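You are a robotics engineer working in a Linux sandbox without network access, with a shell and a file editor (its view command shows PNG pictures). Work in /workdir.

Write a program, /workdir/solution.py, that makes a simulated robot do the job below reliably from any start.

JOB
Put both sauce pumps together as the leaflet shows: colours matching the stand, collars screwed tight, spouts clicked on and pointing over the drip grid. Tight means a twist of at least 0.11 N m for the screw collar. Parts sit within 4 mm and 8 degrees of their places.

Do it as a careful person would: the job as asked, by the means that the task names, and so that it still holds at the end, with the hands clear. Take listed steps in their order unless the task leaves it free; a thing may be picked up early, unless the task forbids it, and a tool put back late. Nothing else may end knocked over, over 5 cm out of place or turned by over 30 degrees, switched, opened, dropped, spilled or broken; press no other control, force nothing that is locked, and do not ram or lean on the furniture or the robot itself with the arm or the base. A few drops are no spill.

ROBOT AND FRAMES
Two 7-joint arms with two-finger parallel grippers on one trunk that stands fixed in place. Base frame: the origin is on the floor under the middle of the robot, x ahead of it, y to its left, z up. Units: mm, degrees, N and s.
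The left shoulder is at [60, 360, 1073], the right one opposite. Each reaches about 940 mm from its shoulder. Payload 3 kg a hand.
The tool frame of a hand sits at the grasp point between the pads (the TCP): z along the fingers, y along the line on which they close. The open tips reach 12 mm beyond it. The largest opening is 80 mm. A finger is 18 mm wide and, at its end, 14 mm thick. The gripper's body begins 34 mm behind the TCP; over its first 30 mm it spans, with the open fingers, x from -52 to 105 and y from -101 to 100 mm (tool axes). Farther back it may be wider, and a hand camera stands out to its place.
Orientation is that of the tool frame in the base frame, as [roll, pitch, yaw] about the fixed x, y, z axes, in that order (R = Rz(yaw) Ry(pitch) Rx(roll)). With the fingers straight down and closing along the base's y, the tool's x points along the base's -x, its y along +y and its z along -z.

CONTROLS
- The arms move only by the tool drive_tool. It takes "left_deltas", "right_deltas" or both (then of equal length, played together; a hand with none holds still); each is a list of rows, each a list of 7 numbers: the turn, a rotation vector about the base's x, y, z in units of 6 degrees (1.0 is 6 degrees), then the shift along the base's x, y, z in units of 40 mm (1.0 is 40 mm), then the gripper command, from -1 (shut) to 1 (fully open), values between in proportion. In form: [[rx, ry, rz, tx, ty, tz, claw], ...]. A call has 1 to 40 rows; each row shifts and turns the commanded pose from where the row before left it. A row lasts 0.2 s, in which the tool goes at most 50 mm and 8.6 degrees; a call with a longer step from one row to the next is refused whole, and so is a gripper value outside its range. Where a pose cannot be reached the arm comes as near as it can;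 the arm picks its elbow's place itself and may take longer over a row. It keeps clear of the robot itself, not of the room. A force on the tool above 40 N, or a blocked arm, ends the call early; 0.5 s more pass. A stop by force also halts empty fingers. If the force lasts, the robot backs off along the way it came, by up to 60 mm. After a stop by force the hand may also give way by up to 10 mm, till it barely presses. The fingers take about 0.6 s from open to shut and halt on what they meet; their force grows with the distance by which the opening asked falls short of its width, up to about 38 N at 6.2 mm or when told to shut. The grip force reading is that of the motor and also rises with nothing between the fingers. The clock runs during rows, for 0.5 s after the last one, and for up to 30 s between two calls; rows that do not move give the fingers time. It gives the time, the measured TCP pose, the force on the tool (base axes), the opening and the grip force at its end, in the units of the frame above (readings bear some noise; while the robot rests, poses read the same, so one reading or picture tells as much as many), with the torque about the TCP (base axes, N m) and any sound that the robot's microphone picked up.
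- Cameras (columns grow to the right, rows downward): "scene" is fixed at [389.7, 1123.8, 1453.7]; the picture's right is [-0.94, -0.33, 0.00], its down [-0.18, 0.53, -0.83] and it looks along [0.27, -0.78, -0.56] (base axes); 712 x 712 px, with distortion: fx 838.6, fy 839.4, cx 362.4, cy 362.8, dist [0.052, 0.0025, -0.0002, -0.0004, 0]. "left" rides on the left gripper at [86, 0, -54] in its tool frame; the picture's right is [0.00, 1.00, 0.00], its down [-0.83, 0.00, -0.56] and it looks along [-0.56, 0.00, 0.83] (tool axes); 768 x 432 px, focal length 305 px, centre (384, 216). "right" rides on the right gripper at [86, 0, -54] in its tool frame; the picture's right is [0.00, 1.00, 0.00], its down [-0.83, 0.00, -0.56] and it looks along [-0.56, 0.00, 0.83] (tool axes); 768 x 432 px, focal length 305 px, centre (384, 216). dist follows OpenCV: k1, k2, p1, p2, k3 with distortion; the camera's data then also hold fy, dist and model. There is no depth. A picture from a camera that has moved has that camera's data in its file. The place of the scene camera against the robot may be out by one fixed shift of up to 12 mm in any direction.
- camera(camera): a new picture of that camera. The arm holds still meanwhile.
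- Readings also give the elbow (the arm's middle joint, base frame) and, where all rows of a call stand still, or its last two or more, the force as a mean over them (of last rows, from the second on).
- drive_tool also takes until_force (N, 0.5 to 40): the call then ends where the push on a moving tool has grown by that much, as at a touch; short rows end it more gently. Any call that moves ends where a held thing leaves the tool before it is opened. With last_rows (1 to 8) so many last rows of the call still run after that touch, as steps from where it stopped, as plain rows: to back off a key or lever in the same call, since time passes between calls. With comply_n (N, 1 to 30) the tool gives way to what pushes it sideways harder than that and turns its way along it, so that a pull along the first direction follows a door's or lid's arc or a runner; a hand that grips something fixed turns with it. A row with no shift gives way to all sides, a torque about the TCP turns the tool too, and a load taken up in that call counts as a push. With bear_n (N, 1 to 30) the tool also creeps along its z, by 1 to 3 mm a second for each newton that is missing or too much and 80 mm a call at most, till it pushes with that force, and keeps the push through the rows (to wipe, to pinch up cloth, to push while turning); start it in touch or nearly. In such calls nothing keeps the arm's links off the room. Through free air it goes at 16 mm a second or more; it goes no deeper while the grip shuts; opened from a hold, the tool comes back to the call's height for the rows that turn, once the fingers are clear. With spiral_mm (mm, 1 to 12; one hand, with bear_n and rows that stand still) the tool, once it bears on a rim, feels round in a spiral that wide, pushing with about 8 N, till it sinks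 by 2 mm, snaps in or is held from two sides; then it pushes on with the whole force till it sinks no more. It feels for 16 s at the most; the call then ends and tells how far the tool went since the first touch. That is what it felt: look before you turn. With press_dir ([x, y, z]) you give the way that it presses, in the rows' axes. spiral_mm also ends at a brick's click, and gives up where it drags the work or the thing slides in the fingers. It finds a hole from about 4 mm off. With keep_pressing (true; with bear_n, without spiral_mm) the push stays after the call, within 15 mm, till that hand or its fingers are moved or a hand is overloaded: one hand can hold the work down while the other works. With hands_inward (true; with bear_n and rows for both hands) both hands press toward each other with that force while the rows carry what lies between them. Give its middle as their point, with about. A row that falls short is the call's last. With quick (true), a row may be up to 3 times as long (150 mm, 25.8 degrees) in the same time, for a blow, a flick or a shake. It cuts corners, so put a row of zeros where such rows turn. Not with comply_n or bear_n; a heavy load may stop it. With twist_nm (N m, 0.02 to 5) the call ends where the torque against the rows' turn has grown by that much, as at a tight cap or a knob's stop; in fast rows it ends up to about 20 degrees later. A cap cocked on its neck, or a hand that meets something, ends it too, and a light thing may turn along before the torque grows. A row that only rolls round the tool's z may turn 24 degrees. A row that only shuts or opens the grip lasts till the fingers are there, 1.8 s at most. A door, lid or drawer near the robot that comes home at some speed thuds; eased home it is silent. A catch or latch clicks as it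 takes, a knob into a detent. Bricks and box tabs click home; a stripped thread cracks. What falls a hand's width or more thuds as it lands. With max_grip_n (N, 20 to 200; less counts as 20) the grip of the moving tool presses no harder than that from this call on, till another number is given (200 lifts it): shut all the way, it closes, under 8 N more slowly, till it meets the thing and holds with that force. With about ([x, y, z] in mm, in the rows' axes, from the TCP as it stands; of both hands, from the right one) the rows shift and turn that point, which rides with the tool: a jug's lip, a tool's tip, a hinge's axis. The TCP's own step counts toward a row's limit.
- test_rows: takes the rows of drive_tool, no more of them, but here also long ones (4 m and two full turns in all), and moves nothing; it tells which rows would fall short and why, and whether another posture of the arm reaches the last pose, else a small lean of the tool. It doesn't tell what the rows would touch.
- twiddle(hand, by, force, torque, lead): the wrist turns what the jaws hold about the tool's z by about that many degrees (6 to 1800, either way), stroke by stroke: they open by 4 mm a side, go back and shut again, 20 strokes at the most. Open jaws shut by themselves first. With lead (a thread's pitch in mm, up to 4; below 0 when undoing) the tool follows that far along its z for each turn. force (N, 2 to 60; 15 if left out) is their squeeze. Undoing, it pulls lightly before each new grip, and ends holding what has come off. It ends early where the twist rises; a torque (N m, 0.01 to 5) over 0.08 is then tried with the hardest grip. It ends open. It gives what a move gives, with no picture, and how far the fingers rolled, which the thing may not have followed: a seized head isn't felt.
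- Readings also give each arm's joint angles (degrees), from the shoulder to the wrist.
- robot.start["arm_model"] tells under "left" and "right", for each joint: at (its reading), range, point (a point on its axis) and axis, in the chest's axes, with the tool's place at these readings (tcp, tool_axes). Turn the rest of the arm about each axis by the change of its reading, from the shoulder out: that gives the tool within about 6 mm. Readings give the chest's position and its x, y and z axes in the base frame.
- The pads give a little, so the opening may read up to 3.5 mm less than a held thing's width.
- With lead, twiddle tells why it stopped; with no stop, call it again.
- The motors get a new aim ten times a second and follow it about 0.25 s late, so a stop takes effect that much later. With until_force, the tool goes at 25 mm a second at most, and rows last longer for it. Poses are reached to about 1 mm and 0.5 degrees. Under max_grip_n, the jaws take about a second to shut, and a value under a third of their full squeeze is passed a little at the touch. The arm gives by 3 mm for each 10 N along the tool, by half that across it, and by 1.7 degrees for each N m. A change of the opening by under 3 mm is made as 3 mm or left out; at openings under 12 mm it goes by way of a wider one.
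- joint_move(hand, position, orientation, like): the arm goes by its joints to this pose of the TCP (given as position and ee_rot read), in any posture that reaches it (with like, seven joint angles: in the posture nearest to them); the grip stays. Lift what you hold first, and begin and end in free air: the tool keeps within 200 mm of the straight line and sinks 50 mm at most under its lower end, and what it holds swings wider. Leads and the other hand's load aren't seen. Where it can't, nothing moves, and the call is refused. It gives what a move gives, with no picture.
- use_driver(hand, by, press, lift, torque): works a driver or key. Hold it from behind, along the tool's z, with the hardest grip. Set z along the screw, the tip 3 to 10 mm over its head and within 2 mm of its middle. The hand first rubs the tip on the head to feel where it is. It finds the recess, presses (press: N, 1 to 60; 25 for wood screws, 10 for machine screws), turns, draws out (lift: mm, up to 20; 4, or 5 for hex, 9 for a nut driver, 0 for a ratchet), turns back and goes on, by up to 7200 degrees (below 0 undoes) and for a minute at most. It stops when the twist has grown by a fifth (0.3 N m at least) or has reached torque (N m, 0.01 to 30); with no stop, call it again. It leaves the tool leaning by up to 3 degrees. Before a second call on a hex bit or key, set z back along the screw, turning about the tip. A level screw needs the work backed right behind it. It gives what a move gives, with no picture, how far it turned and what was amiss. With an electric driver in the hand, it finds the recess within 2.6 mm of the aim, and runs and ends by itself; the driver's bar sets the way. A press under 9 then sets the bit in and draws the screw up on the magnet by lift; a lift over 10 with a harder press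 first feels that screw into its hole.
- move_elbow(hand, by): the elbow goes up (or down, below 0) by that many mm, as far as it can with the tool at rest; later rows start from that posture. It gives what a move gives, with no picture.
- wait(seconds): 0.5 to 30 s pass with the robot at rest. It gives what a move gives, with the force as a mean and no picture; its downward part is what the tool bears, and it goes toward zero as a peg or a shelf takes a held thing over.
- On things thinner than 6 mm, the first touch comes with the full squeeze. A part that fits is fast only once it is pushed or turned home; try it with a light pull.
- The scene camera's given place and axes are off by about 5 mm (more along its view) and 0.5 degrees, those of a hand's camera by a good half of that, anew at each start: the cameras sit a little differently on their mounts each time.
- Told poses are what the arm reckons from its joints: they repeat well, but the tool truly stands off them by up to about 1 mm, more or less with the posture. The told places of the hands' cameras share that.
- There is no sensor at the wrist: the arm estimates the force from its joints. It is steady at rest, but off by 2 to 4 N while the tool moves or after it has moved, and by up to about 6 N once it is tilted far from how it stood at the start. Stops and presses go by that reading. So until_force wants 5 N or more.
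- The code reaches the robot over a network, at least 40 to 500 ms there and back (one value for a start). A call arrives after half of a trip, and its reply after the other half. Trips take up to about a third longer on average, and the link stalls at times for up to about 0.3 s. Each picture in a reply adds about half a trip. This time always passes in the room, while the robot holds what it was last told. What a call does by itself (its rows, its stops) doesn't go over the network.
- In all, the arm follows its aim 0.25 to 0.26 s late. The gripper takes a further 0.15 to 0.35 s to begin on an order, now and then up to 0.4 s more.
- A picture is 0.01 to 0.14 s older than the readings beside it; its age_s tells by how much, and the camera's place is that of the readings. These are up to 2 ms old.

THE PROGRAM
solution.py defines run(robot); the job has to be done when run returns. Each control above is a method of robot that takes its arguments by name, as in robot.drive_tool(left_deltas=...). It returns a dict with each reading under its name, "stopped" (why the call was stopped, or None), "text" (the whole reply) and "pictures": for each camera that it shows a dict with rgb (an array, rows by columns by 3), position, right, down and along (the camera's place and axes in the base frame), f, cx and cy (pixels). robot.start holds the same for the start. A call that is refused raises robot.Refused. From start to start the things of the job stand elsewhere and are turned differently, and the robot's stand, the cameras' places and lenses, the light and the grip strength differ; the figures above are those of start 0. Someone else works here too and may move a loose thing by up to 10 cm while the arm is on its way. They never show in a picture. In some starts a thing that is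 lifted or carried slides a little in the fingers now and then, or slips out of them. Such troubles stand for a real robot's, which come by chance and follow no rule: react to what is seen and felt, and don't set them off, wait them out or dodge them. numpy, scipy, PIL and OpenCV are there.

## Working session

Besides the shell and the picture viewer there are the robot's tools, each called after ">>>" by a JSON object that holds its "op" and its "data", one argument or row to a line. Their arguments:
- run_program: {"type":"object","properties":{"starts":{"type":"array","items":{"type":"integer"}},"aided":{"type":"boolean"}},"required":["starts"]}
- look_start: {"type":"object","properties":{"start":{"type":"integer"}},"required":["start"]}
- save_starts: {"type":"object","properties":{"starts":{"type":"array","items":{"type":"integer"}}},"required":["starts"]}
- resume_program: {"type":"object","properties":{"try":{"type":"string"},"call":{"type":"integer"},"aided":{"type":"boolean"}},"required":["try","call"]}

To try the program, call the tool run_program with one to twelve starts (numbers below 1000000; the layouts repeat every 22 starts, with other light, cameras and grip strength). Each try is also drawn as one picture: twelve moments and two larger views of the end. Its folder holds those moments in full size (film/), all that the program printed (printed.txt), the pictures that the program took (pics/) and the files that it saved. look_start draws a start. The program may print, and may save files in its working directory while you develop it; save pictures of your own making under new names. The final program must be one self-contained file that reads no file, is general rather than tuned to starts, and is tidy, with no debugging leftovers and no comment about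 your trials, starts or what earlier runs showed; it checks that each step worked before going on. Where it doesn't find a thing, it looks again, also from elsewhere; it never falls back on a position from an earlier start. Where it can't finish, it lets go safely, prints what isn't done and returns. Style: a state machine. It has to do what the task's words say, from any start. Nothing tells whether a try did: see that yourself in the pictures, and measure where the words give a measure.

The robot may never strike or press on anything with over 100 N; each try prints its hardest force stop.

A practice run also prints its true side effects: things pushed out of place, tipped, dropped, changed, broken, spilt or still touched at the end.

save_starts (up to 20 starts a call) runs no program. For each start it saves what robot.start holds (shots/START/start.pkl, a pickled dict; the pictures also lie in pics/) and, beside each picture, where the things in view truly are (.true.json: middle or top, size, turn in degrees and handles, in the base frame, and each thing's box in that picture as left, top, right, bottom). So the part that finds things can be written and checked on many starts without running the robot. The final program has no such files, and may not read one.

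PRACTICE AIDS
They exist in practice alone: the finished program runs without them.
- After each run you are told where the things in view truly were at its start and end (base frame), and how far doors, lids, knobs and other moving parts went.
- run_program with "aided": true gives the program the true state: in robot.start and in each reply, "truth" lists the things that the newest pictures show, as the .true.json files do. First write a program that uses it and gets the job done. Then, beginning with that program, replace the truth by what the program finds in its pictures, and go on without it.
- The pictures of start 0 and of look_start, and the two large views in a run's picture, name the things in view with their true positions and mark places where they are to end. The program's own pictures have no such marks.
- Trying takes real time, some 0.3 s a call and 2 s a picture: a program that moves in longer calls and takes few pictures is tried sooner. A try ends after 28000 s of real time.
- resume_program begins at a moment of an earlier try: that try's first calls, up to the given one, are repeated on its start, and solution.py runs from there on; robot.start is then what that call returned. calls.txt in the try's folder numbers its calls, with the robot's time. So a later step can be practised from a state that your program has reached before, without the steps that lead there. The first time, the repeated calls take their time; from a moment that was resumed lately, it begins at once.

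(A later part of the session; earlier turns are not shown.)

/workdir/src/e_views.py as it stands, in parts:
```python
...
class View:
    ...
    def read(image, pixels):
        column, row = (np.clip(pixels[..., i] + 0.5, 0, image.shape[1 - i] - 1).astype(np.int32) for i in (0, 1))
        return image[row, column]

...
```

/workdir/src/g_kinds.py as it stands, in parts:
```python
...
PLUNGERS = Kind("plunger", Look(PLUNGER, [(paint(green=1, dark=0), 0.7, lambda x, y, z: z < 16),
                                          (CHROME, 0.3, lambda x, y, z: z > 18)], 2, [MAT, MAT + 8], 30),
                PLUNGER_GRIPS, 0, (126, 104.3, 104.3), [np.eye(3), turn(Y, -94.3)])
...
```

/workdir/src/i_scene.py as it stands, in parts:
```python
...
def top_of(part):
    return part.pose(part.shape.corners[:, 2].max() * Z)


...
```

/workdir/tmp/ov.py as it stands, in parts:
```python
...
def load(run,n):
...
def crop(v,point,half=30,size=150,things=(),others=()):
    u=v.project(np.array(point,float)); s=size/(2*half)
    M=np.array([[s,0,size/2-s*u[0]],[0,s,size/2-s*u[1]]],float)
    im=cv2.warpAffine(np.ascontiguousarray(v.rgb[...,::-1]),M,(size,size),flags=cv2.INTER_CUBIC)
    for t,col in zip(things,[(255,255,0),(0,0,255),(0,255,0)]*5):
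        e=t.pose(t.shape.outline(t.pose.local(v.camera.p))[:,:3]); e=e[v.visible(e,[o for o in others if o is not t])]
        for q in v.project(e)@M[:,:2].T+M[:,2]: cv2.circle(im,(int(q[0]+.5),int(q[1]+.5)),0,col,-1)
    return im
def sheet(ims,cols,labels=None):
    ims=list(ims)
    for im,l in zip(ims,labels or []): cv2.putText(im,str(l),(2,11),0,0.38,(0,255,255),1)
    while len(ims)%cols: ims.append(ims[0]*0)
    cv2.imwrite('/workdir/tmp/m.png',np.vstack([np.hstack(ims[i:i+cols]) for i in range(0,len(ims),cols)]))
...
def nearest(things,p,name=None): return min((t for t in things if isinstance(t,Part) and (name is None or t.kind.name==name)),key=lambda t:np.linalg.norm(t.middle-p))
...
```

```bash
cd /workdir && cat src/d_kinematics.py src/h_planning.py dev.py tmp/ov.py tmp/lg.sh
```

```text
# --------------------------------------------------------------------------
# The arms' kinematics
# --------------------------------------------------------------------------

SHOULDERS = {"left": np.array([60.0, 360, 1073]), "right": np.array([60.0, -360, 1073])}
JOINT_SIGNS = {"left": np.array([-1, 1, -1, 1, -1, 1, -1]), "right": np.ones(7)}
JOINT_RANGES = np.array([(-164, 164), (-99, 99), (-164, 164), (6, 174), (-164, 164), (-33, 179), (-209, 119)])
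UPPER_ARM, FOREARM, WRIST = np.array([(82.5, 0, 316), (-82.5, 0, 384), (-88, 0, 207)])
LONGEST_STRETCH = 715.0
DOWN = np.diag([-1.0, 1, -1])


def turns(axis, radians):
    """A stack of rotations about the y (1) or the z (2) axis."""
    i, j = (axis + 1) % 3, (axis + 2) % 3
    out = np.zeros(np.shape(radians) + (3, 3))
    out[..., axis, axis] = 1
    out[..., i, i] = out[..., j, j] = np.cos(radians)
    out[..., j, i] = np.sin(radians)
    out[..., i, j] = -out[..., j, i]
    return out


def forward(hand, joints):
    """Elbows, wrists, the wrists' hinge axes and the tool's places and rotations for rows of joint angles."""
    q = np.radians(joints * JOINT_SIGNS[hand]).T
    upper = turns(2, q[0]) @ turns(1, q[1]) @ turns(2, q[2])
    lower = upper @ turns(1, q[3])
    end = lower @ turns(2, q[4]) @ turns(1, q[5])
    elbow = SHOULDERS[hand] + upper @ UPPER_ARM
    wrist = elbow + lower @ FOREARM
    return elbow, wrist, end[..., 1], wrist + end @ WRIST, end @ turns(2, q[6])


def postures(hand, places, rotations):
    """For each tool pose the most comfortable joint angles and their strain (infinite if out of reach)."""
    rolls = np.radians(np.arange(-199, 110, 4.0)) * JOINT_SIGNS[hand][6]
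    reach = np.einsum("nij,ni->nj", rotations, places - SHOULDERS[hand])
    wrist = np.einsum("kij,nj->nki", turns(2, rolls), reach) - WRIST
    stretch = np.linalg.norm(wrist, axis=2)
    a, b = np.linalg.norm(UPPER_ARM), np.linalg.norm(FOREARM)
    slant, bend = np.arctan2(UPPER_ARM[0], UPPER_ARM[2]), np.arctan2(FOREARM[0], FOREARM[2])
    q4 = slant - bend + np.arccos(np.clip((stretch ** 2 - a * a - b * b) / (2 * a * b), -1, 1))
    side, ahead = a * np.sin(slant - q4) + FOREARM[0], a * np.cos(slant - q4) + FOREARM[2]
    pose, roll = np.nonzero((stretch < LONGEST_STRETCH) & (np.abs(wrist[..., 1]) < np.abs(side)))
    pose, roll = np.tile(pose, 2), np.tile(roll, 2)
    wrist, stretch, q4, side, ahead = (v[pose, roll] for v in (wrist, stretch, q4, side, ahead))
    q5 = np.arcsin(-wrist[:, 1] / side)
    q5[len(q5) // 2:] = np.pi - q5[len(q5) // 2:]
    q6 = np.arctan2(side * np.cos(q5), ahead) - np.arctan2(wrist[:, 0], wrist[:, 2])
    upper = rotations[pose] @ turns(2, -rolls[roll]) @ turns(1, -q6) @ turns(2, -q5) @ turns(1, -q4)
    flip = np.where(upper[:, 2, 0] > 0, -1, 1)
    joints = wrap(np.degrees(np.stack([np.arctan2(flip * upper[:, 1, 2], flip * upper[:, 0, 2]),
                                       flip * np.arccos(np.clip(upper[:, 2, 2], -1, 1)),
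                                       np.arctan2(flip * upper[:, 2, 1], -flip * upper[:, 2, 0]),
                                       q4, q5, q6, q6], 1)))
    joints[:, 6] = np.degrees(rolls[roll])
    joints *= JOINT_SIGNS[hand]
    room = np.minimum(joints - JOINT_RANGES[:, 0], JOINT_RANGES[:, 1] - joints)
    strain = (4 * upper[:, 2, 1] ** 2 + (joints[:, 2] / 120) ** 2 + (joints[:, 4] / 90) ** 2
              + (np.maximum(stretch - 670, 0) / 35) ** 4 + (np.maximum(28 - room, 0) ** 2).sum(1) / 500)
    strain[(room.min(1) < 8) | (upper[:, 2] @ UPPER_ARM < -100)] = np.inf
    order = np.argsort(-strain)
    best, least = np.zeros((len(places), 7)), np.full(len(places), np.inf)
    best[pose[order]], least[pose[order]] = joints[order], strain[order]
    return best, least


def posture(hand, pose):
    joints, strain = postures(hand, pose.p[None], pose.R[None])
    return joints[0] if np.isfinite(strain[0]) else None


# --------------------------------------------------------------------------
# Planning grips, stopovers and viewpoints
# --------------------------------------------------------------------------

CRUISE = TABLE + 125
STOPOVER_COST = 4.0
SPOUT_GRIP_HEIGHT = 15


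class Setback(Exception):
    """A step did not work out and has to be tried again."""


class Refusal(Setback):
    """The robot refused an order, and nothing moved."""


class Surroundings:
    """What stands in the arms' way, as reliefs widened by several margins."""

    def __init__(self, things):
        relief = Relief(things)
        self.reliefs = {margin: relief.widened(margin) for margin in (0, 2, 6, 14, 30)}

    def room(self, points, places, rotations, margin):
        return self.reliefs[margin].clearance(placed(points, places, rotations))

    def lift(self, places, rotations, gaps, slacks):
        """How far each tool pose must rise for the gripper to be clear, and where the slack leaves it no margin."""
        roomy, bare = (np.maximum(0.6 - self.room(finger_points(gaps), places, rotations, fingers),
                                  2 - self.room(PALM, places, rotations, palm)) for fingers, palm in ((2, 6), (0, 2)))
        return np.maximum(np.where(roomy > slacks, bare, roomy), 0), roomy > slacks

    def lifted(self, tool, gap, slack):
        (lift,), _ = self.lift(tool.p[None], tool.R[None], gap, slack)
        if lift > slack + 1:
            raise Setback("there is no room for the planned grip")
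        return tool.shifted(lift * Z)

    def arm_room(self, hand, joints):
        elbow, wrist, hinge, _, _ = forward(hand, joints)
        links = [wrist + 35 * hinge, wrist - 35 * hinge] + [wrist + share * (elbow - wrist) for share in (0.2, 0.4)]
        return self.reliefs[30].clearance(np.concatenate([link[:, None] + LINK_UNDERSIDE for link in links], 1))

    def strain(self, hand, places, rotations, rise):
        """The strain of coming down on each tool pose from so far above (infinite if the arm can't)."""
        low, strain = postures(hand, places, rotations)
        high, more = postures(hand, places + rise * Z, rotations)
        awkward = (np.abs(high - low).max(1) > 45) | (self.arm_room(hand, low) < 8)
        return np.where(awkward, np.inf, (strain + more) / 2)

    def path_room(self, hand, start, end, points):
        """The least clearance of the arm, and of points that ride on the tool, on a move by the joints."""
        joints = np.linspace(start, end, 25)
        _, _, _, places, rotations = forward(hand, joints)
        return min(self.room(points, places, rotations, 30).min(), self.arm_room(hand, joints).min())


def hover_rise(kind, pose):
    """How far above this pose a part travels."""
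    return max(CRUISE - pose(kind.shape.corners)[:, 2].min(), kind.entry - kind.release + 50)


class Holds:
    """All ways to hold a part at one pose: each grip in each of its symmetric variants, by either hand."""

    def __init__(self, kind, ways, pose, surroundings, shunned=()):
        self.pose, self.variants = pose, len(kind.symmetries)
        upmost = Pose(rotation=turn(Z, 0 if kind.period else heading(Z @ pose.R)))
        turned = [pose @ upmost @ symmetry for symmetry in kind.symmetries]
        spots, frames = np.array([way.pose.p for way in ways]), np.array([way.pose.R for way in ways])
        self.places = np.stack([each(spots) for each in turned], 1).reshape(-1, 3)
        self.rotations = np.stack([each.R @ frames for each in turned], 1).reshape(-1, 3, 3)
        self.openings, self.slacks = np.repeat([(way.width, way.slack) for way in ways], self.variants, 0).T * 1.0
        self.costs = np.full((len(HANDS), len(self.places)), np.inf)
        chosen = np.flatnonzero((np.abs(self.rotations[:, 2, 1]) < 0.52) & (self.rotations[:, 2, 2] < 0.05))
        for part in np.array_split(chosen, len(chosen) // 300 + 1):
            self.rate(part, surroundings, hover_rise(kind, pose))
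        for hand, rotation in shunned:
            self.costs[HANDS.index(hand)] += 3 * (np.einsum("nij,ij->n", self.rotations, rotation) > 2.8)
        self.best = self.costs.reshape(len(HANDS), len(ways), -1).min(2)

    def rate(self, chosen, surroundings, rise):
        places, rotations, widths = self.places[chosen], self.rotations[chosen], self.openings[chosen]
        narrow, wide = widths + 7, np.minimum(widths + 15, WIDE_OPEN)
        lifts, cramped = surroundings.lift(places, rotations, narrow, self.slacks[chosen])
        places = places + lifts[:, None] * Z
        tight = surroundings.room(finger_points(wide), places, rotations, 6) < 0.3
        self.openings[chosen] = np.where(tight, narrow, wide)
        costs = (tight + 10 * cramped + lifts / self.slacks[chosen]
                 + np.clip(1 - surroundings.room(PALM, places, rotations, 14) / 8, 0, 1)
                 + 10 * rotations[:, 2, 1] ** 2 + 0.6 * (1 + rotations[:, 2, 2]))
        free = lifts <= self.slacks[chosen]
        for row, hand in zip(self.costs, HANDS):
            row[chosen[free]] = costs[free] + 0.5 * surroundings.strain(hand, places[free], rotations[free], rise)

    def cost(self, hand):
        return self.best[HANDS.index(hand)].min()

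    def choice(self, hand, way=0):
        """The tool's pose and the opening for the grip's best variant."""
        first = way * self.variants
        index = first + self.costs[HANDS.index(hand), first:first + self.variants].argmin()
        return Pose(self.places[index], self.rotations[index]), self.openings[index]


def rests_for(part, rough):
    """A standing jar stays so; a part that lies on its head may have to be moved as it is."""
    rests = part.kind.rests[:1] if part.kind in JARS and part.pose.axis[2] > 0.5 else part.kind.rests
    return rests + [part.pose.R] * int(rough and part.pose.axis[2] < -0.2)


def stopovers(part, rests, surroundings, table):
    """Poses in which the part can rest on flat, free ground that both hands reach."""
    relief, shape, kind = surroundings.reliefs[0], part.shape, part.kind
    inside = cv2.fillConvexPoly(np.zeros(relief.SIZE, np.uint8), relief.cells(table)[:, ::-1].astype(np.int32), 1)
    room, inland = Relief([]), Relief([])
    inland.heights = relief.CELL * ndimage.distance_transform_edt(inside)
    room.heights = np.minimum(inland.heights - 24, relief.CELL * sum(
        ndimage.distance_transform_edt(np.abs(relief.heights - level) < 0.5) for level in (TABLE, MAT)))
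    spots = grid(*(np.arange(table[:, i].min(), table[:, i].max(), 6) for i in (0, 1)), [0])
    reach = np.max([np.linalg.norm((spots - shoulder)[:, :2], axis=1) for shoulder in SHOULDERS.values()], 0)
    merits = (np.minimum(room.under(spots), shape.radius + 20) - 0.15 * np.maximum(reach - 700, 0)
              - 0.3 * np.maximum(130 - inland.under(spots), 0))
    merits[room.under(spots) < 15] = -np.inf
    outline = np.vstack([shape.corners, shape.edges[:, :3]]) - shape.middle
    outline = np.vstack([outline, outline / 2])
    poses = []
    for _ in range(8):
        spot = spots[merits.argmax()]
        merits[np.linalg.norm(spots - spot, axis=1) < 45] = -np.inf
        for rest in rests:
            for yaw in range(0, (kind.period or 1) if rest[2, 2] == 1 else 360, 30):
                rotation = turn(Z, yaw) @ rest
                points = spot + outline @ rotation.T
                if room.under(points).min() > 6:
                    middle = spot + (relief.under(spot) - points[:, 2].min()) * Z
                    poses.append(Pose(middle - rotation @ shape.middle, rotation))
    return poses


Transfer = collections.namedtuple("Transfer", "cost part hand grip tool opening stopover")


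def fitting_cost(grip):
    """Parts are best fitted with the tool upright and, if it leans, with the camera on top."""
    return np.inf if grip.rough else 2.5 * (1 + grip.pose.R[2, 2]) + max(-grip.pose.R[2, 0], 0)


def seatings(kind, ways, goal, surroundings, shunned=()):
    """The holds at the goal; a spout may also go on pointing elsewhere, at the cost of turning it afterwards."""
    found = [Holds(kind, ways, goal @ Pose(rotation=turn(Z, yaw)), surroundings, shunned) for yaw in kind.swivels]
    for holds in found[1:]:
        holds.best += STOPOVER_COST
    return found


def best_rough_grips(part, surroundings, shunned):
    """For each lean and turn of the tool, the rough grip that is easiest to make."""
    ways = rough_grips(part.shape, part.pose)
    costs = np.minimum(Holds(part.kind, ways, part.pose, surroundings, shunned).best.min(0), 20)
    ranked = [ways[i] for i in np.argsort(-costs - [way.cost for way in ways])]
    return list({way.pose.R.tobytes(): way for way in ranked}.values())


def plan_transfer(part, ways, now, goal, later, table, shunned, fitting):
    """The first leg of the cheapest way to bring a part to its goal. Unless it is due for fitting, it stops over."""
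    kind = part.kind
    own = np.array([grip.cost for grip in ways])
    start = Holds(kind, ways, part.pose, now, shunned)
    onward = np.min([holds.best for holds in seatings(kind, ways, goal, later)], 0)
    onward += [fitting_cost(grip) for grip in ways]
    options, stops = [onward + (0 if fitting else np.inf)], []
    if (start.best + own + options[0]).min() > STOPOVER_COST + 0.5 and np.isfinite(start.best.min()):
        stops = stopovers(part, rests_for(part, ways[-1].rough), later, table)
    if stops:
        costs = np.array([Holds(kind, ways, stop, later).best for stop in stops])
        for _ in range(3):
            through = costs + STOPOVER_COST + (costs + own + onward).min((1, 2))[:, None, None]
            onward = np.minimum(through.min(0), onward)
        options += list(through)
    totals = start.best + own + np.array(options)
    option, hand, way = np.unravel_index(totals.argmin(), totals.shape)
    return Transfer(totals.min(), part, HANDS[hand], ways[way], *start.choice(HANDS[hand], way),
                    ([None] + stops)[option])


def nearest_hand(point):
    return min(HANDS, key=lambda hand: np.linalg.norm(point - SHOULDERS[hand]))


def upright_tool(hand, place):
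    """The reachable tool pose at the place that points down the most nearly."""
    outward = unit((place - SHOULDERS[hand]) * (1, 1, 0))
    for lean in range(15):
        tool = Pose(place, turn(np.cross(outward, Z), lean) @ turn(Z, heading(outward)) @ DOWN)
        if all(posture(hand, tool.shifted(4 * outward - back * tool.axis)) is not None for back in (0, 55)):
            return tool
    raise Setback("the pump stands out of reach")


def turning_grip(hand, spout, degrees):
    """The tool pose across a fitted spout's head from which the wrist can turn it by so many degrees."""
    tool = upright_tool(hand, spout(SPOUT_GRIP_HEIGHT * Z))
    rolls = [wrap(heading(tool.R[:, 0]) - heading(spout.R[:, 0]) + side) for side in (90, -90)]
    return tool @ Pose(rotation=turn(Z, min(rolls, key=lambda roll: abs(roll - degrees / 2))))


def viewpoints(arm, target, distance, count, surroundings, overhead=False):
    """Tool poses from which the hand's camera sees the target from different sides, or from straight above."""
    spins, tilts = grid(range(0, 360, 15), (15, 25, 35) if overhead else (-10, 0, 10, 20, 30)).T
    rotations = turns(2, np.radians(spins)) @ turns(1, np.radians(tilts)) @ DOWN
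    sights = -Z if overhead else rotations @ arm.camera_in_tool.axis
    places = target - distance * sights - rotations @ arm.camera_in_tool.p
    joints, costs = postures(arm.hand, places, rotations)
    costs[surroundings.room(np.vstack([finger_points(WIDE_OPEN), PALM]), places, rotations, 14) < 8] = np.inf
    costs += np.abs(joints - arm.joints).max(1) / 120 + (tilts / 25) ** 2 * (not overhead)
    poses = []
    while len(poses) < count and np.isfinite(costs.min()):
        best = costs.argmin()
        poses.append(Pose(places[best], rotations[best]))
        costs[np.abs(wrap(spins - spins[best])) < 70] = np.inf
    return poses


# ---- development hooks (not in the final build)
import os, pickle, time, traceback
cv2.setNumThreads(1)
np.set_printoptions(precision=1, suppress=True, linewidth=200)
DEV = dict(job=None, truth=[], n=0, clock=0, pics=0)
_view_init = View.__init__
def _init(self, picture, *a):
    _view_init(self, picture, *a); self.jpg = cv2.imencode('.jpg', picture['rgb'][..., ::-1], [1, 92])[1]; self.number = DEV['pics']; self.truth = DEV['truth']
View.__init__ = _init

def _part(p):
    s = f"{p.kind.name}@{p.middle} T{angle_between(p.pose.axis, Z):.1f}"
    c = [t for t in DEV['truth'] or [] if p.kind.name in t['name']]
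    if c:
        t = min(c, key=lambda t: np.linalg.norm(t['centre'] - p.middle))
        s += f" err{p.middle - t['centre']} T{t['tilt']}"
    return s

def _overlay(v):
    job = DEV['job']; things = job.scene.things()
    held = job.arm.load and job.arm.load.held
    if held: things = things + [job.arm.load.part]
    im = cv2.resize(cv2.imdecode(v.jpg, 1), None, fx=2, fy=2, interpolation=cv2.INTER_CUBIC); c = v.camera
    for t in things:
        e = t.pose(t.shape.outline(t.pose.local(c.p))[:, :3]); e = e[v.visible(e, [o for o in things if o is not t])]
        for u in ((v.pixels(c.local(e)) + .5) * 2).astype(int): cv2.circle(im, (int(u[0]), int(u[1])), 1, (255, 255, 0), -1)
    os.makedirs('ov', exist_ok=True); cv2.imwrite(f'ov/{v.number:03d}.jpg', im, [1, 80])
    pickle.dump(dict(things=[(getattr(getattr(t, 'kind', None), 'name', None) or ('stand' if t.shape is STAND else 'leaflet' if t.shape is LEAFLET else f'rack{RACKS.index(t.shape)}'), t.pose.p, t.pose.R) for t in things],
                     mount=(v.mount.pose.p, v.mount.pose.R), tool=(v.tool.p, v.tool.R), told=(v.told.p, v.told.R), f=v.focus, c=v.centre, gap=v.gap, truth=v.truth, rgb=v.jpg,
                     held=held and (held.p, held.R), table=job.scene.table), open(f'ov/{v.number:03d}.pkl', 'wb'))
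    return f"<{v.number}>"

def log(*args):
    out = []
    for a in args:
        if isinstance(a, Part): out.append(_part(a))
        elif isinstance(a, View): out.append(_overlay(a))
        elif isinstance(a, (float, np.floating)): out.append(f"{a:.2f}")
        else: out.append(str(a))
    with open('log.txt', 'a') as f: f.write(f"{DEV['clock']:.0f} #{DEV['n']} " + ' '.join(out) + '\n')

class _Robot:
    def __init__(self, robot): self._r = robot; self.start = robot.start; self.Refused = robot.Refused
    def __getattr__(self, name):
        def call(**k):
            r = getattr(self._r, name)(**k); DEV['n'] += 1; DEV['clock'] = r.get('clock', DEV['clock'])
            if name == 'camera': DEV['truth'] = r.get('truth'); DEV['pics'] += 1
            for line in r.get('text', '').split('\n'):
                if 'heard' in line: log('   >>', line)
            return r
        return call

def _dropping(job, chance):
    rng, done, pick = np.random.default_rng(int(job.arm.robot.start['left_position'][0] * 10 + job.arm.robot.start['right_position'][1] * 77) % 99991), set(), Job.pick
    def dropping_pick(self):
        _, part, hand, grip, tool, opening, stopover = self.transfer
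        key = len(self.steps)
        if key in done or rng.random() > chance * (0.3 if part.kind in (BALLS, *JARS) else 1): done.add(key); return pick(self)
        done.add(key); self.use(hand); self.grasp(part, grip, tool, opening); arm = self.arm; rise = hover_rise(part.kind, part.pose)
        arm.slide(12 * Z, step=6); self.feel_load()
        if rng.random() < 0.6:
            arm.slide(rng.uniform(0, rise - 40) * Z, step=18); v = 14 * Z
        else:
            arm.slide((rise + 50) * Z, step=18); self.feel_load(); d = (self.pump.seat(0).p - part.middle) * (1, 1, 0); arm.slide(d * rng.uniform(0, 0.6), step=30); v = 10 * unit(d)
        arm.opening = min(grip.width + 25, 80); arm.slide(4 * v, step=np.linalg.norm(v) + .1); arm.slide(60 * Z, step=20); arm.grip(0); log('DROPPED', arm.pose.p); self.feel_load()
        raise Setback('not dropped')
    Job.pick = dropping_pick

def run(robot):
    DEV['job'] = job = Job(_Robot(robot))
    if os.path.exists('/workdir/steps.txt'): job.steps = job.steps[:int(open('/workdir/steps.txt').read())]
    if os.path.exists('/workdir/drops.txt'): _dropping(job, float(open('/workdir/drops.txt').read()))
    try: job.run()
    except Exception:
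        log(traceback.format_exc()); print(traceback.format_exc()[-600:])
    log('cpu', time.process_time())
"""offline access to the overlays' pickles"""
import sys,glob,pickle,re,types,os
os.environ['OMP_NUM_THREADS']='1'; os.environ['OPENBLAS_NUM_THREADS']='1'
src=''.join(open(f).read() for f in sorted(glob.glob('/workdir/src/*.py')))
def log(*a): pass
exec(compile(src,'src','exec'))
np.set_printoptions(precision=1,suppress=True,linewidth=200)
KINDS={k.name:k for k in SEARCH_ORDER}
def load(run,n):
    d=pickle.load(open(f'/workdir/runs/{run}/ov/{int(n):03d}.pkl','rb'))
    rgb=cv2.imdecode(d['rgb'],1)[...,::-1]
    told,tool=Pose(*d['told']),Pose(*d['tool'])
    pic=dict(rgb=rgb,f=d['f'],cx=d['c'][0]+.5,cy=d['c'][1]+.5,position=told.p,right=told.R[:,0],down=told.R[:,1],along=told.R[:,2])
    m=Correction([3,3,5,.3,.3,.3]); m.pose=Pose(*d['mount'])
    v=View(pic,m,tool.inverse()@told,d['gap']); v.rgb=rgb; v.truth=d['truth']; v.held=d['held'] and Pose(*d['held']); v.table=d['table']
    things=[]
    for name,p,R in d['things']:
        things.append(Part(KINDS[name],Pose(p,R)) if name in KINDS else Thing(dict(stand=STAND,leaflet=LEAFLET,rack0=RACKS[0],rack1=RACKS[1])[name],Pose(p,R)))
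    return v,things
def crop(v,point,half=30,size=150,things=(),others=()):
    u=v.project(np.array(point,float)); s=size/(2*half)
    M=np.array([[s,0,size/2-s*u[0]],[0,s,size/2-s*u[1]]],float)
    im=cv2.warpAffine(np.ascontiguousarray(v.rgb[...,::-1]),M,(size,size),flags=cv2.INTER_CUBIC)
    for t,col in zip(things,[(255,255,0),(0,0,255),(0,255,0)]*5):
        e=t.pose(t.shape.outline(t.pose.local(v.camera.p))[:,:3]); e=e[v.visible(e,[o for o in others if o is not t])]
        for q in v.project(e)@M[:,:2].T+M[:,2]: cv2.circle(im,(int(q[0]+.5),int(q[1]+.5)),0,col,-1)
    return im
def sheet(ims,cols,labels=None):
    ims=list(ims)
    for im,l in zip(ims,labels or []): cv2.putText(im,str(l),(2,11),0,0.38,(0,255,255),1)
    while len(ims)%cols: ims.append(ims[0]*0)
    cv2.imwrite('/workdir/tmp/m.png',np.vstack([np.hstack(ims[i:i+cols]) for i in range(0,len(ims),cols)]))
def lines(pattern,runs):
    for f in sorted(glob.glob(f'/workdir/runs/{runs}/log.txt')):
        for l in open(f):
            if re.search(pattern,l): yield f.split('/')[-2],l,[int(x) for x in re.findall(r'<(\d+)>',l)]
def vec(l,key='@'): return np.array(re.search(re.escape(key)+r'\[([^\]]*)\]',l).group(1).split(),float)
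def nearest(things,p,name=None): return min((t for t in things if isinstance(t,Part) and (name is None or t.kind.name==name)),key=lambda t:np.linalg.norm(t.middle-p))
import json
def raw(run,call,gap=80):
    """the view taken by that call"""
    calls=[int(l.split()[0]) for l in open(f'/workdir/runs/{run}/calls.txt') if l.split()[-1]=='camera']
    files=sorted(glob.glob(f'/workdir/runs/{run}/pics/*.png'),key=lambda f:int(os.path.basename(f).split('_')[0]))[3:]
    f=files[calls.index(call)]; hand=f.split('_')[-1][:-4]; pic=json.load(open(f[:-3]+'json')); pic['rgb']=cv2.imread(f)[...,::-1]
    for o in sorted(glob.glob(f'/workdir/runs/{run}/ov/*.pkl')):
        if hand in files[int(os.path.basename(o)[:3])-1]: break
    d=pickle.load(open(o,'rb')); m=Correction([3,3,5,.3,.3,.3]); m.pose=Pose(*d['mount'])
    v=View(pic,m,Pose(*d['tool']).inverse()@Pose(*d['told']),gap); v.rgb=pic['rgb']; return v
def cams(run,a,b): return [c for c in (int(l.split()[0]) for l in open(f'/workdir/runs/{run}/calls.txt') if l.split()[-1]=='camera') if a<c<=b]
def scene_of(run,n):
    v,things=load(run,n); sc=Scene(); sc.table=v.table
    sc.racks=[t for t in things if t.shape in RACKS]; sc.leaflets=[t for t in things if t.shape is LEAFLET]; sc.stand=[t for t in things if t.shape is STAND][0]
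    sc.pumps=[Pump(sc.stand,x) for x in span(POCKET_X)]
    for t in things[:-1] if v.held else things:
        if isinstance(t,Part):
            q=sc.stand.pose.local(t.pose.p); on=[p for p in sc.pumps if np.hypot(q[0]-p.x,q[1]-POCKET_Y)<9]
            if on: on[0].parts[t.kind]=t
            else: sc.loose.append(t)
    return sc
#!/bin/bash
# lg.sh run from to
cut -c1-200 /workdir/runs/$1/log.txt | grep -v "${4:-travel\|approach\|STATE\|refine\| aim }" | sed -e 's/stopped in row.*/STOP/' -e 's/  */ /g' -e 's/\[ /[/g' | awk -v a=${2:-0} -v b=${3:-99999} '$1>=a && $1<=b'
```

```bash
cd /workdir && ls runs | tail -14 && for s in 31 37 38 58 56; do echo "== $s"; grep -n "SETBACK\|DROPPED\|SLID" runs/023_start$s/log.txt | cut -c1-140; done
```

```text
022_start36
022_start41
023_start27
023_start28
023_start31
023_start32
023_start33
023_start37
023_start38
023_start39
023_start43
023_start56
023_start58
023_start63
== 31
88:184 #90 SETBACK the soy sauce jar slipped out of the fingers
256:540 #278 SLID
288:594 #306 DROPPED [753.  456.8 965.6]
289:595 #307 SETBACK the ball slipped out of the fingers
366:709 #377 SETBACK the spring slipped out of the fingers
515:951 #515 DROPPED [659.3 491.3 899.4]
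516:952 #516 SETBACK the collar slipped out of the fingers
691:1406 #674 DROPPED [ 697.9   73.3 1001. ]
692:1407 #675 SETBACK the soy sauce spout slipped out of the fingers
708:1443 #689 SETBACK there is no room for the planned grip
763:1547 #748 SETBACK the soy sauce spout did not go in
782:1561 #758 SETBACK the soy sauce spout did not go in
792:1565 #762 SETBACK the stand is no longer where it was
== 37
46:91 #48 SETBACK the sesame oil jar is no longer where it was
149:253 #151 DROPPED [ 777.1  103.4 1022.7]
150:254 #152 SETBACK the barrel slipped out of the fingers
201:334 #202 DROPPED [848.2 376.9 921.6]
202:335 #203 SETBACK the barrel slipped out of the fingers
517:816 #489 DROPPED [757.  669.6 953.5]
518:817 #490 SETBACK the collar slipped out of the fingers
595:1006 #562 DROPPED [656.6 667.3 908.3]
596:1007 #563 SETBACK the sesame oil spout slipped out of the fingers
611:1028 #574 SETBACK there is no room for the planned grip
646:1102 #614 SETBACK the sesame oil spout is no longer where it was
== 38
56:113 #59 SLID
71:143 #78 SETBACK the sesame oil jar slipped out of the fingers
210:358 #207 SLID
230:395 #231 SLID
319:502 #309 DROPPED [578.8  12.  961.6]
320:503 #310 SETBACK the spring slipped out of the fingers
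372:580 #362 SLID
375:580 #362 SETBACK the spring has turned between the fingers
394:592 #372 SETBACK the spring did not go in
399:593 #374 SLID
412:602 #382 SETBACK the spring did not go in
417:603 #384 SLID
430:612 #392 SETBACK the spring did not go in
547:756 #497 DROPPED [684.9 507.4 967. ]
548:757 #498 SETBACK the collar slipped out of the fingers
585:797 #529 SETBACK the collar did not go in
604:809 #539 SETBACK the collar did not go in
== 58
152:255 #145 SETBACK the barrel slipped out of the fingers
310:483 #294 DROPPED [718.5 -63.  931.5]
311:484 #295 SETBACK the spring slipped out of the fingers
429:647 #399 DROPPED [ 581.  -203.8  944.3]
430:648 #400 SETBACK the collar slipped out of the fingers
533:898 #502 SETBACK the stand is no longer where it was
568:934 #524 SETBACK the collar did not go in
584:940 #530 SETBACK the stand is no longer where it was
613:969 #549 SETBACK the stand is no longer where it was
658:1040 #592 SETBACK the stand is no longer where it was
675:1062 #604 SLID
738:1228 #654 SLID
782:1279 #690 SLID
== 56
50:101 #57 DROPPED [845.7 640.9 991.7]
51:102 #58 SETBACK the sesame oil jar slipped out of the fingers
103:194 #111 DROPPED [ 725.4   -8.3 1065.5]
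104:194 #112 SETBACK the soy sauce jar slipped out of the fingers
193:322 #200 DROPPED [ 755.2 -163.7  927.7]
194:322 #201 SETBACK the barrel slipped out of the fingers
311:455 #303 SLID
364:514 #351 DROPPED [618.8 645.4 928.6]
365:514 #352 SETBACK the plunger slipped out of the fingers
454:620 #430 DROPPED [649.6 -10.  942.1]
455:621 #431 SETBACK the collar slipped out of the fingers
590:973 #557 DROPPED [ 702.5  482.6 1001.5]
591:974 #558 SETBACK the sesame oil spout slipped out of the fingers
624:1012 #584 SLID
653:1053 #614 DROPPED [ 585.9 -136.3 1005.6]
654:1054 #615 SETBACK the soy sauce spout slipped out of the fingers
675:1092 #637 SETBACK the soy sauce spout was not gripped as planned
```

```bash
cd /workdir && bash tmp/lg.sh 023_start31 1406 1700 "travel\|STATE" | cut -c1-190
```

```text
1406 #674 DROPPED [697.9 73.3 1001. ]
1407 #675 SETBACK the soy sauce spout slipped out of the fingers
1429 #685 found soy sauce spout@[695.4 93.6 750.2] T89.9 err[-0.6 0.6 0.2] T90 0.71 0.53
1429 #685 plan soy sauce spout@[695.4 93.6 750.2] T89.9 err[-0.6 0.6 0.2] T90 right 19.39 [8.9 1.4 0. ] 120.00 30.13 False 43.00 [699.8 -149.6 762. ]
1440 #687 -> soy sauce spout@[694.2 93.2 748.4] T92.9 err[-1.8 0.2 -1.6] T90 0.75 1.00 <199>
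1443 #689 -> soy sauce spout@[693.7 93.4 747.1] T92.7 err[-2.3 0.4 -2.9] T90 0.80 1.00 <200>
1443 #689 SETBACK there is no room for the planned grip
1443 #689 plan soy sauce spout@[693.7 93.4 747.1] T92.7 err[-2.3 0.4 -2.9] T90 right 8.69 [1.9 0.4 9.8] 98.90 10.00 ROUGH 48.59 [663.4 -181.2 762. ]
1454 #693 -> soy sauce spout@[695.9 95.1 746.7] T90.0 err[-0.1 2.1 -3.3] T90 0.77 1.00 <201>
1458 #695 -> soy sauce spout@[695.8 94. 748.5] T90.0 err[-0.2 1. -1.5] T90 0.69 1.00 <202>
1460 #696 approach [0.3 0.7 0.7] [0.5 0. -0.4] None
1462 #697 approach [-0.1 -0.4 -0.5] [1.4 2.3 -1.7] None
1464 #698 approach [-0.2 0. -0.3] [0.1 -1.4 0.1] None
1465 #699 closed 31.40 33.59
1465 #700 load soy sauce spout@[695.7 94.3 748.6] T90.1 err[-0.3 0.3 -1.4] T90 31.40 <203>
1472 #704 load soy sauce spout@[686.5 -164.1 874.7] T90.2 err[0.5 -0.1 -1.3] T90 31.40 <204>
1477 #705 approach [0.5 0.3 1. ] [2. 0.2 0.8] None
1477 #706 load soy sauce spout@[686.6 -163.9 788.7] T89.9 err[-0.4 0.1 -1.3] T90 31.40 <205>
1479 #707 approach [-0.3 -0.3 -0.7] [3.1 0.2 1.1] None
1481 #708 put down [0. -0.1 -0.4] [1.3 1.8 1.7] STOP
1502 #721 found soy sauce spout@[686.1 -164.2 754.8] T87.5 err[0.1 -0.2 -3.2] T90 0.61 0.40
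1502 #721 plan soy sauce spout@[686.1 -164.2 754.8] T87.5 err[0.1 -0.2 -3.2] T90 right 3.19 [7.9 1.3 3. ] 45.00 43.02 False 43.00 None
1510 #723 -> soy sauce spout@[687.1 -164.6 754.4] T92.4 err[1.1 -0.6 -3.6] T90 0.72 0.95 <210>
1513 #725 -> soy sauce spout@[686.7 -164.4 755.7] T91.6 err[0.7 -0.4 -2.3] T90 0.83 0.79 <211>
1516 #726 approach [0.2 -0. 0.7] [-3.4 0.1 0.3] None
1518 #727 approach [-0.4 0. 0.4] [-2.9 -1.2 -0.1] None
1519 #728 approach [1.2 0.4 -0.3] [-4. 0.3 0.2] None
1521 #729 closed 27.20 28
1521 #730 load soy sauce spout@[687.3 -163.9 755.5] T91.6 err[-0.7 0.1 -2.5] T90 27.20 <212>
1532 #738 load soy sauce spout@[682.6 219.9 968. ] T0.2 err[1.6 -0.1 0. ] T2 27.20 <213>
1532 #738 track [723.4 207. 740.6] 172.98 0.49
1532 #738 lean [0.6 -0. -0.1] 0.68 0.67
1535 #739 approach [-1.1 0.1 0.4] [4.8 1.5 0.4] None
1535 #740 load soy sauce spout@[676.2 219.9 948. ] T0.3 err[2.2 -0.1 -0. ] T2 27.20 <214>
1535 #740 track [723.8 207.2 740.9] 173.11 0.38
1535 #740 lean [-0.1 -0.1 -0.1] 0.67 0.65
1538 #741 approach [0.5 0.2 0.7] [4.8 1.2 -1.1] None
1538 #742 load soy sauce spout@[677.7 220.3 929.5] T0.2 err[1.7 0.3 -0.5] T2 27.20 <215>
1538 #742 track [723.8 207.2 740.7] 173.11 0.40
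1538 #742 lean [-0.6 -0.1 -0.2] 0.72 0.66
1540 #743 approach [0.4 -0.6 -1.2] [3.8 0. 2.3] None
1544 #746 touch [667.2 193.5 910.1] [5.6 -0.2 2.1]
1546 #747 touch [666.9 192.9 910.4] [5.1 1.2 2.4]
1546 #747 inserted 7.80 [5.1 1.2 2.4] STOP
1547 #748 SETBACK the soy sauce spout did not go in
1548 #750 load soy sauce spout@[679.8 219.8 969.6] T0.2 err[1.8 -0.2 -0.4] T3 26.90 <216>
1548 #750 track [724. 207.2 740.6] 172.88 0.54
1548 #750 lean [0.7 -0. -0. ] 0.70 0.68
1551 #751 approach [0.3 0.2 0.2] [3.5 1.9 1. ] None
1551 #752 load soy sauce spout@[676.9 220.7 947.7] T0.3 err[1.9 0.7 -0.3] T2 26.90 <217>
1551 #752 track [724.1 207.1 740.9] 172.87 0.39
1551 #752 lean [-0.2 -0.1 0.1] 0.64 0.62
1554 #753 approach [-0.2 0.2 0.7] [3.5 -0.1 0.4] None
1554 #754 load soy sauce spout@[676.9 220.3 929.9] T0.4 err[1.9 0.3 -0.1] T3 26.90 <218>
1554 #754 track [724.2 207.3 740.6] 173.06 0.46
1554 #754 lean [0.9 0. 0. ] 0.74 0.74
1556 #755 approach [0.1 -0.4 -1.5] [4.1 0.2 -0.1] None
1558 #756 touch [665.2 193.7 910.6] [4.4 1. 1.9]
1559 #757 touch [665. 193.6 910.4] [4.3 0.2 0.7]
1559 #757 inserted 7.90 [4.3 0.2 0.7] STOP
1561 #758 SETBACK the soy sauce spout did not go in
1562 #760 load soy sauce spout@[679.9 219.8 968.8] T0.1 err[1.9 -0.2 -0.2] T2 26.90 <219>
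1562 #760 track [724.2 207.3 740.9] 172.94 0.42
1562 #760 lean [0.1 0.1 -0.1] 0.63 0.63
1565 #761 approach [0.4 0.5 1.2] [5.8 0.6 -0.2] None
1565 #762 load soy sauce spout@[679. 220.7 948.3] T0.1 err[2. 0.7 -0.7] T2 26.90 <220>
1565 #762 track [724.2 207.4 740.6] 173.12 0.30
1565 #762 SETBACK the stand is no longer where it was
1572 #766 refused 3 [35. 39.9 -2.6 76.7 10.2 56.3 -46.8] [45.9 49.5 -4.8 61. -14.8 43.8 -143. ]
1577 #769 track [726.1 207.2 740.6] 173.25 0.66
1577 #769 lean [0.7 1.5 0.2] 0.60 0.55
1577 #769 refused 3 [45.1 49.5 -3.4 60.9 -16.4 44. -142.2] [53.2 45.7 -11.2 77.5 -45.8 33.2 81. ]
1586 #772 load soy sauce spout@[681.2 219.7 969.4] T0.2 err[2.2 0.7 -0.6] T2 26.90 <224>
1586 #772 track [723.9 207.4 740.6] 173.21 0.58
1586 #772 lean [1.1 -0. 0.1] 0.68 0.65
1589 #773 approach [0.4 0.8 -0.1] [5.6 0. 1.3] None
1589 #774 load soy sauce spout@[678.2 220.8 947.3] T0.3 err[2.2 -0.2 0.3] T3 26.90 <225>
1589 #774 track [724.4 207.5 740.8] 173.36 0.36
1589 #774 lean [0.1 -0.1 0.1] 0.63 0.61
1592 #775 approach [-0.6 -0.2 0.5] [5. -0.1 0.4] None
1592 #776 load soy sauce spout@[678. 219.9 929.6] T0.2 err[2. -0.1 -0.4] T2 26.90 <226>
1592 #776 track [724.7 207.2 740.4] 173.38 0.49
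1592 #776 lean [1.5 0. 0.1] 0.77 0.78
1594 #777 approach [0.8 -0.1 -0.7] [4.4 -0.3 -0.2] None
1598 #780 inserted -1.11 [4.2 2. 4.9] None
1599 #781 pressed 3 [669.5 193.8 900.8] [4.7 -0.1 10.3] 0 None
1601 #782 pressed 6 [669.7 194.2 900.5] [4. 0.1 13.1] 0 None
1602 #783 pressed 9 [669.8 194.4 900.1] [3.9 0.6 17.6] 0 None
1603 #784 >> heard: snap
1603 #784 pressed 12 [670. 194.3 898.9] [2.2 -2.3 22.5] 1 None
1623 #795 track [727. 207.8 742.1] 173.03 0.69
1623 #795 inspect soy sauce spout@[679.1 222.9 907.1] T3.1 err[1.1 -0.1 0.1] T3 0.85 [1.6 -2.2 155.3] -3.17 <227> <228>
1628 #797 track [727.4 207.9 741.3] 173.21 0.68
1632 #798 approach [-0.4 -0.3 0.7] [2. 0.2 2.2] None
1647 #809 track [728. 207. 740.3] 173.24 0.71
1647 #809 inspect soy sauce spout@[680.4 222.6 906.9] T3.9 err[0.4 -0.4 -0.1] T4 0.89 [3. -2.7 157.2] 0.26 <230> <231>
1654 #813 track [727.3 206.9 740.2] 173.35 0.78
1654 #813 inspect sesame oil spout@[773.7 211.6 907.6] T2.9 err[0.7 -0.4 -0.4] T3 0.85 [0.9 -3. 157.7] 0.69 <232> <233>
1663 #814 cpu 129.76
```

```bash
cd /workdir && bash tmp/lg.sh 023_start38 502 640 "travel\|STATE\|track\|approach" | cut -c1-170; echo; bash tmp/lg.sh 023_start38 756 830 "travel\|STATE\|track\|approach" | cut -c1-170
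```

```text
502 #309 DROPPED [578.8 12. 961.6]
503 #310 SETBACK the spring slipped out of the fingers
517 #319 found spring@[573.2 -44. 748.5] T90.1 err[0.2 -1. 0.5] T90 0.73 0.48
517 #319 plan spring@[570.9 574.4 748. ] T88.7 err[-0.1 1.4 -0. ] T90 left 2.75 [-8.1 0. 30.1] 45.00 43.68 False 30.20 None
526 #323 -> spring@[569.2 572.9 747.6] T89.1 err[-1.8 -0.1 -0.4] T90 0.62 1.00 <94>
529 #325 -> spring@[571.4 573.2 746.5] T87.5 err[0.4 0.2 -1.5] T90 0.51 1.00 <95>
535 #329 closed 14.80 15.20
535 #330 load spring@[571.4 573.2 746.4] T87.6 err[0.4 0.2 -1.6] T90 14.80 <96>
542 #334 load spring@[703.6 201.9 933.4] T0.4 err[-0.4 -2.1 3.4] T178 14.80 <97>
544 #336 load spring@[704. 203.4 910.3] T0.1 err[0. -1.6 3.3] T178 14.80 <98>
545 #338 load spring@[704.8 203. 892.9] T0.1 err[-0.2 -2. 2.9] T178 14.80 <99>
548 #340 inserted 0.81 [-0.8 3.7 -2. ] None
556 #346 bore spring 0.86 <100>
556 #346 plan spring@[573.2 -44. 748.5] T90.1 err[0.2 -1. 0.5] T90 left 3.93 [7.3 0. 26.9] 75.00 14.88 False 22.20 None
561 #348 -> spring@[573.2 -43.6 748. ] T89.6 err[0.2 -0.6 0. ] T90 0.66 1.00 <101>
564 #350 -> spring@[573.5 -43.7 747.6] T90.6 err[0.5 -0.7 -0.4] T90 0.63 1.00 <102>
569 #354 closed 15.10 15.20
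569 #355 load spring@[573.7 -43.5 747.4] T90.5 err[0.7 -0.5 -0.6] T90 15.10 <103>
580 #362 follow 0.71 0.28 0.45 [0.37, 0.61, 0.43] [-0.2 -3.7 0.7] [-17.2 1.4 -0. ]
580 #362 SLID
580 #362 load spring@[767.6 270.2 934.2] T17.2 err[0.6 -1.8 1.2] T169 14.80 <104>
580 #362 SETBACK the spring has turned between the fingers
582 #364 follow 0.61 0.47 0.60 [0.62, 0.62, 0.68] [0. -0.2 -11. ] [-0.2 0.1 0. ]
582 #364 load spring@[767.3 271.7 933.1] T0.3 err[0.3 -1.3 0.1] T173 14.80 <105>
584 #366 follow 0.61 0.46 0.60 [0.65, 0.74, 0.7] [-0. -0.6 0.1] [0.5 -0.2 0. ]
584 #366 load spring@[767.1 272.1 911.4] T0.3 err[0.1 -0.9 0.4] T174 14.80 <106>
586 #368 follow 0.61 0.44 0.55 [0.66, 0.63, 0.61] [-0.2 -0.8 0.3] [-0.2 0. -0. ]
586 #368 load spring@[767.1 273.3 893.7] T0.2 err[0.1 -1.7 0.7] T174 14.80 <107>
589 #370 touch [768.1 281.2 894.1] [0.6 5.3 -2.9]
590 #371 touch [768.3 281.2 893.9] [-1.3 4.3 -1.8]
590 #371 inserted 12.51 [-1.3 4.3 -1.8] STOP
592 #372 SETBACK the spring did not go in
593 #374 follow 0.61 0.36 0.35 [0.57, 0.58, 0.58] [-0.1 0.4 0. ] [0.1 0. 0. ]
593 #374 SLID
593 #374 load spring@[767.3 273.4 933.6] T0.2 err[0.3 -1.6 -0.4] T171 14.80 <108>
595 #376 load spring@[767.1 272.9 911.2] T0.2 err[0.1 -1.1 0.2] T171 14.80 <109>
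596 #378 load spring@[766.7 273. 895. ] T0.2 err[-0.3 -1. -0. ] T171 14.80 <110>
599 #380 touch [769.5 281.2 894. ] [-0.7 5.5 -2.1]
600 #381 touch [768.4 281. 893.1] [-1.7 2.6 -2.9]
600 #381 inserted 11.63 [-1.7 2.6 -2.9] STOP
602 #382 SETBACK the spring did not go in
603 #384 follow 0.57 0.34 0.25 [0.63, 0.52, 0.55] [-0.1 -0.9 0.1] [-0.3 0.1 0. ]
603 #384 SLID
603 #384 load spring@[767.3 272.7 933.5] T0.3 err[-0.7 -3.3 -0.5] T168 14.80 <111>
605 #386 load spring@[767.5 274.1 911.8] T0.3 err[-0.5 -2.9 -0.2] T168 14.80 <112>
607 #388 load spring@[767.5 274.2 894. ] T0.5 err[-0.5 -2.8 0. ] T167 14.80 <113>
609 #390 touch [769.3 283.3 893.9] [-1.1 4.4 -0.8]
610 #391 touch [769.6 283.5 893.9] [-1. 5. -1.8]
610 #391 inserted 12.49 [-1. 5. -1.8] STOP
612 #392 SETBACK the spring did not go in
614 #394 load spring@[649.8 -38.9 882.3] T0.3 err[-1.2 -2.9 -0.7] T168 14.80 <114>
619 #396 load spring@[650.1 -38.5 795.5] T0.2 err[-0.9 -2.5 -0.5] T167 14.80 <115>
622 #398 put down [0.1 0. 0.6] [0.4 5.2 -3.9] STOP
626 #401 plan spring@[650.1 -38. 765. ] T0.0 err[-0.9 -2. -31. ] T167 left 0.00 [0. 0. 29.4] 0.00 0.00 False 30.20 None
632 #405 -> spring@[653. -31.7 765. ] T0.0 err[0. 0.3 -0. ] T180 0.72 1.00 <116>
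634 #407 -> spring@[653.1 -31.7 765. ] T0.0 err[0.1 0.3 -0. ] T180 0.74 1.00 <117>

756 #497 DROPPED [684.9 507.4 967. ]
757 #498 SETBACK the collar slipped out of the fingers
768 #507 found collar@[684.8 508.4 757.3] T0.0 err[-0.2 0.4 0.3] T0 0.86 0.55
768 #507 plan collar@[684.8 508.4 757.3] T0.0 err[-0.2 0.4 0.3] T0 left 0.37 [0. 0. 17.4] 0.00 0.00 False 51.60 None
771 #509 -> collar@[684.5 508.9 757.3] T0.0 err[-0.5 0.9 0.3] T0 0.75 1.00 <145>
773 #511 -> collar@[684.5 508.7 757.3] T0.0 err[-0.5 0.7 0.3] T0 0.65 1.00 <146>
778 #515 closed 35.40 36.60
778 #516 load collar@[684.6 508.5 757.2] T0.4 err[-0.4 0.5 -0.8] T0 35.40 <147>
786 #520 load collar@[705.1 202.4 967.2] T0.1 err[0.1 -0.6 -0.8] T0 35.40 <148>
786 #520 lean [-3.6 -4.6 0.1] 0.70 0.63
788 #522 load collar@[702.5 201.5 944.2] T0.1 err[-0.5 -0.5 0.2] T0 35.40 <149>
788 #522 lean [-2.1 -2.2 -0.2] 0.71 0.67
790 #524 load collar@[701.7 200.6 927.3] T0.1 err[-0.3 -0.4 -0.7] T0 35.40 <150>
790 #524 lean [1.7 2.6 0.2] 0.58 0.32
794 #527 touch [703.7 200.6 910. ] [0.7 0.7 2.8]
795 #528 touch [702.6 200.2 910.1] [-0.6 1.3 2.7]
795 #528 inserted 30.56 [-0.6 1.3 2.7] STOP
797 #529 SETBACK the collar did not go in
798 #531 load collar@[703.8 201.9 966.4] T0.3 err[-0.2 -0.1 -0.6] T0 35.40 <151>
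798 #531 lean [-2.9 -1.2 -0.2] 0.67 0.50
800 #533 load collar@[699.3 199.5 945.6] T0.1 err[-0.7 -0.5 -0.4] T0 35.40 <152>
800 #533 lean [1.9 2.2 0.2] 0.71 0.68
802 #535 load collar@[699.8 199.5 927. ] T0.1 err[-0.2 -0.5 0. ] T0 35.40 <153>
802 #535 lean [-0.3 -0.2 -0. ] 0.65 0.64
806 #537 touch [700.6 199.8 910.4] [-1.2 1.2 2. ]
807 #538 touch [700.3 200.3 910.4] [-0.2 0.6 2.2]
807 #538 inserted 30.37 [-0.2 0.6 2.2] STOP
809 #539 SETBACK the collar did not go in
815 #541 load collar@[703.6 202.1 967. ] T0.3 err[0.6 0.1 -1. ] T0 35.40 <154>
815 #541 lean [6.5 6.6 0.1] 0.83 0.20
815 #541 lean [-0.8 -1.2 -0.1] 0.78 0.37
817 #543 load collar@[704.2 207. 943.9] T0.5 err[1.2 -0. -0.1] T0 35.40 <155>
817 #543 lean [-0.8 0.1 0. ] 0.79 0.69
817 #543 lean [-0.2 -0.1 0. ] 0.74 0.65
819 #545 load collar@[704.7 206.1 927.3] T0.3 err[0.7 0.1 -0.7] T0 35.40 <156>
819 #545 lean [-0.1 -0.2 0.1] 0.73 0.68
826 #549 touch [703.2 201.8 878.9] [1.6 1. -0.7]
827 #550 touch [703.2 201.8 878.9] [0.8 1.4 0. ]
827 #550 inserted -1.03 [0.8 1.4 0. ] STOP
```

```bash
cd /workdir && cat > tmp/x1.py <<'E'
exec(open('/workdir/tmp/ov.py').read())
ims=[];lab=[]
for n in range(148,157):
    v,th=load('023_start38',n)
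    p=nearest([t for t in th if isinstance(t,Part) and t.kind is PLUNGERS],np.array([703,202,876]))
    tr=[t for t in v.truth if 'plunger' in t['name']]
    tr=min(tr,key=lambda t:np.linalg.norm(t['centre']-p.middle)) if tr else None
    print(n,p.middle,top_of(p),tr and (tr['centre'],tr['tilt']))
    ims.append(crop(v,top_of(p)-15*Z,60,300,[p],th)); lab.append(n)
sheet(ims,5,lab)
E
python tmp/x1.py
```

```text
148 [705.4 204.  876. ] [706.3 205.8 907.7] ([705.0, 204.0, 876.0], 4)
149 [703.1 201.7 876.5] [702.2 200.8 908.3] ([705.0, 204.0, 876.0], 4)
150 [703.  201.7 876.5] [702.1 200.8 908.2] ([705.0, 204.0, 876.0], 4)
151 [703.1 201.7 876.2] [702.1 200.7 907.9] ([705.0, 204.0, 876.0], 4)
152 [702.  201.  876.5] [699.2 199.6 908.1] ([705.0, 204.0, 876.0], 4)
153 [701.9 201.2 876.4] [699.2 199.7 908. ] ([705.0, 204.0, 876.0], 4)
154 [701.9 201.  876.6] [699.2 199.6 908.2] ([705.0, 204.0, 876.0], 4)
155 [704.8 204.  875.7] [705.8 206.2 907.4] ([705.0, 204.0, 876.0], 4)
156 [704.9 204.  876.1] [705.4 206.3 907.8] ([705.0, 204.0, 876.0], 4)
```

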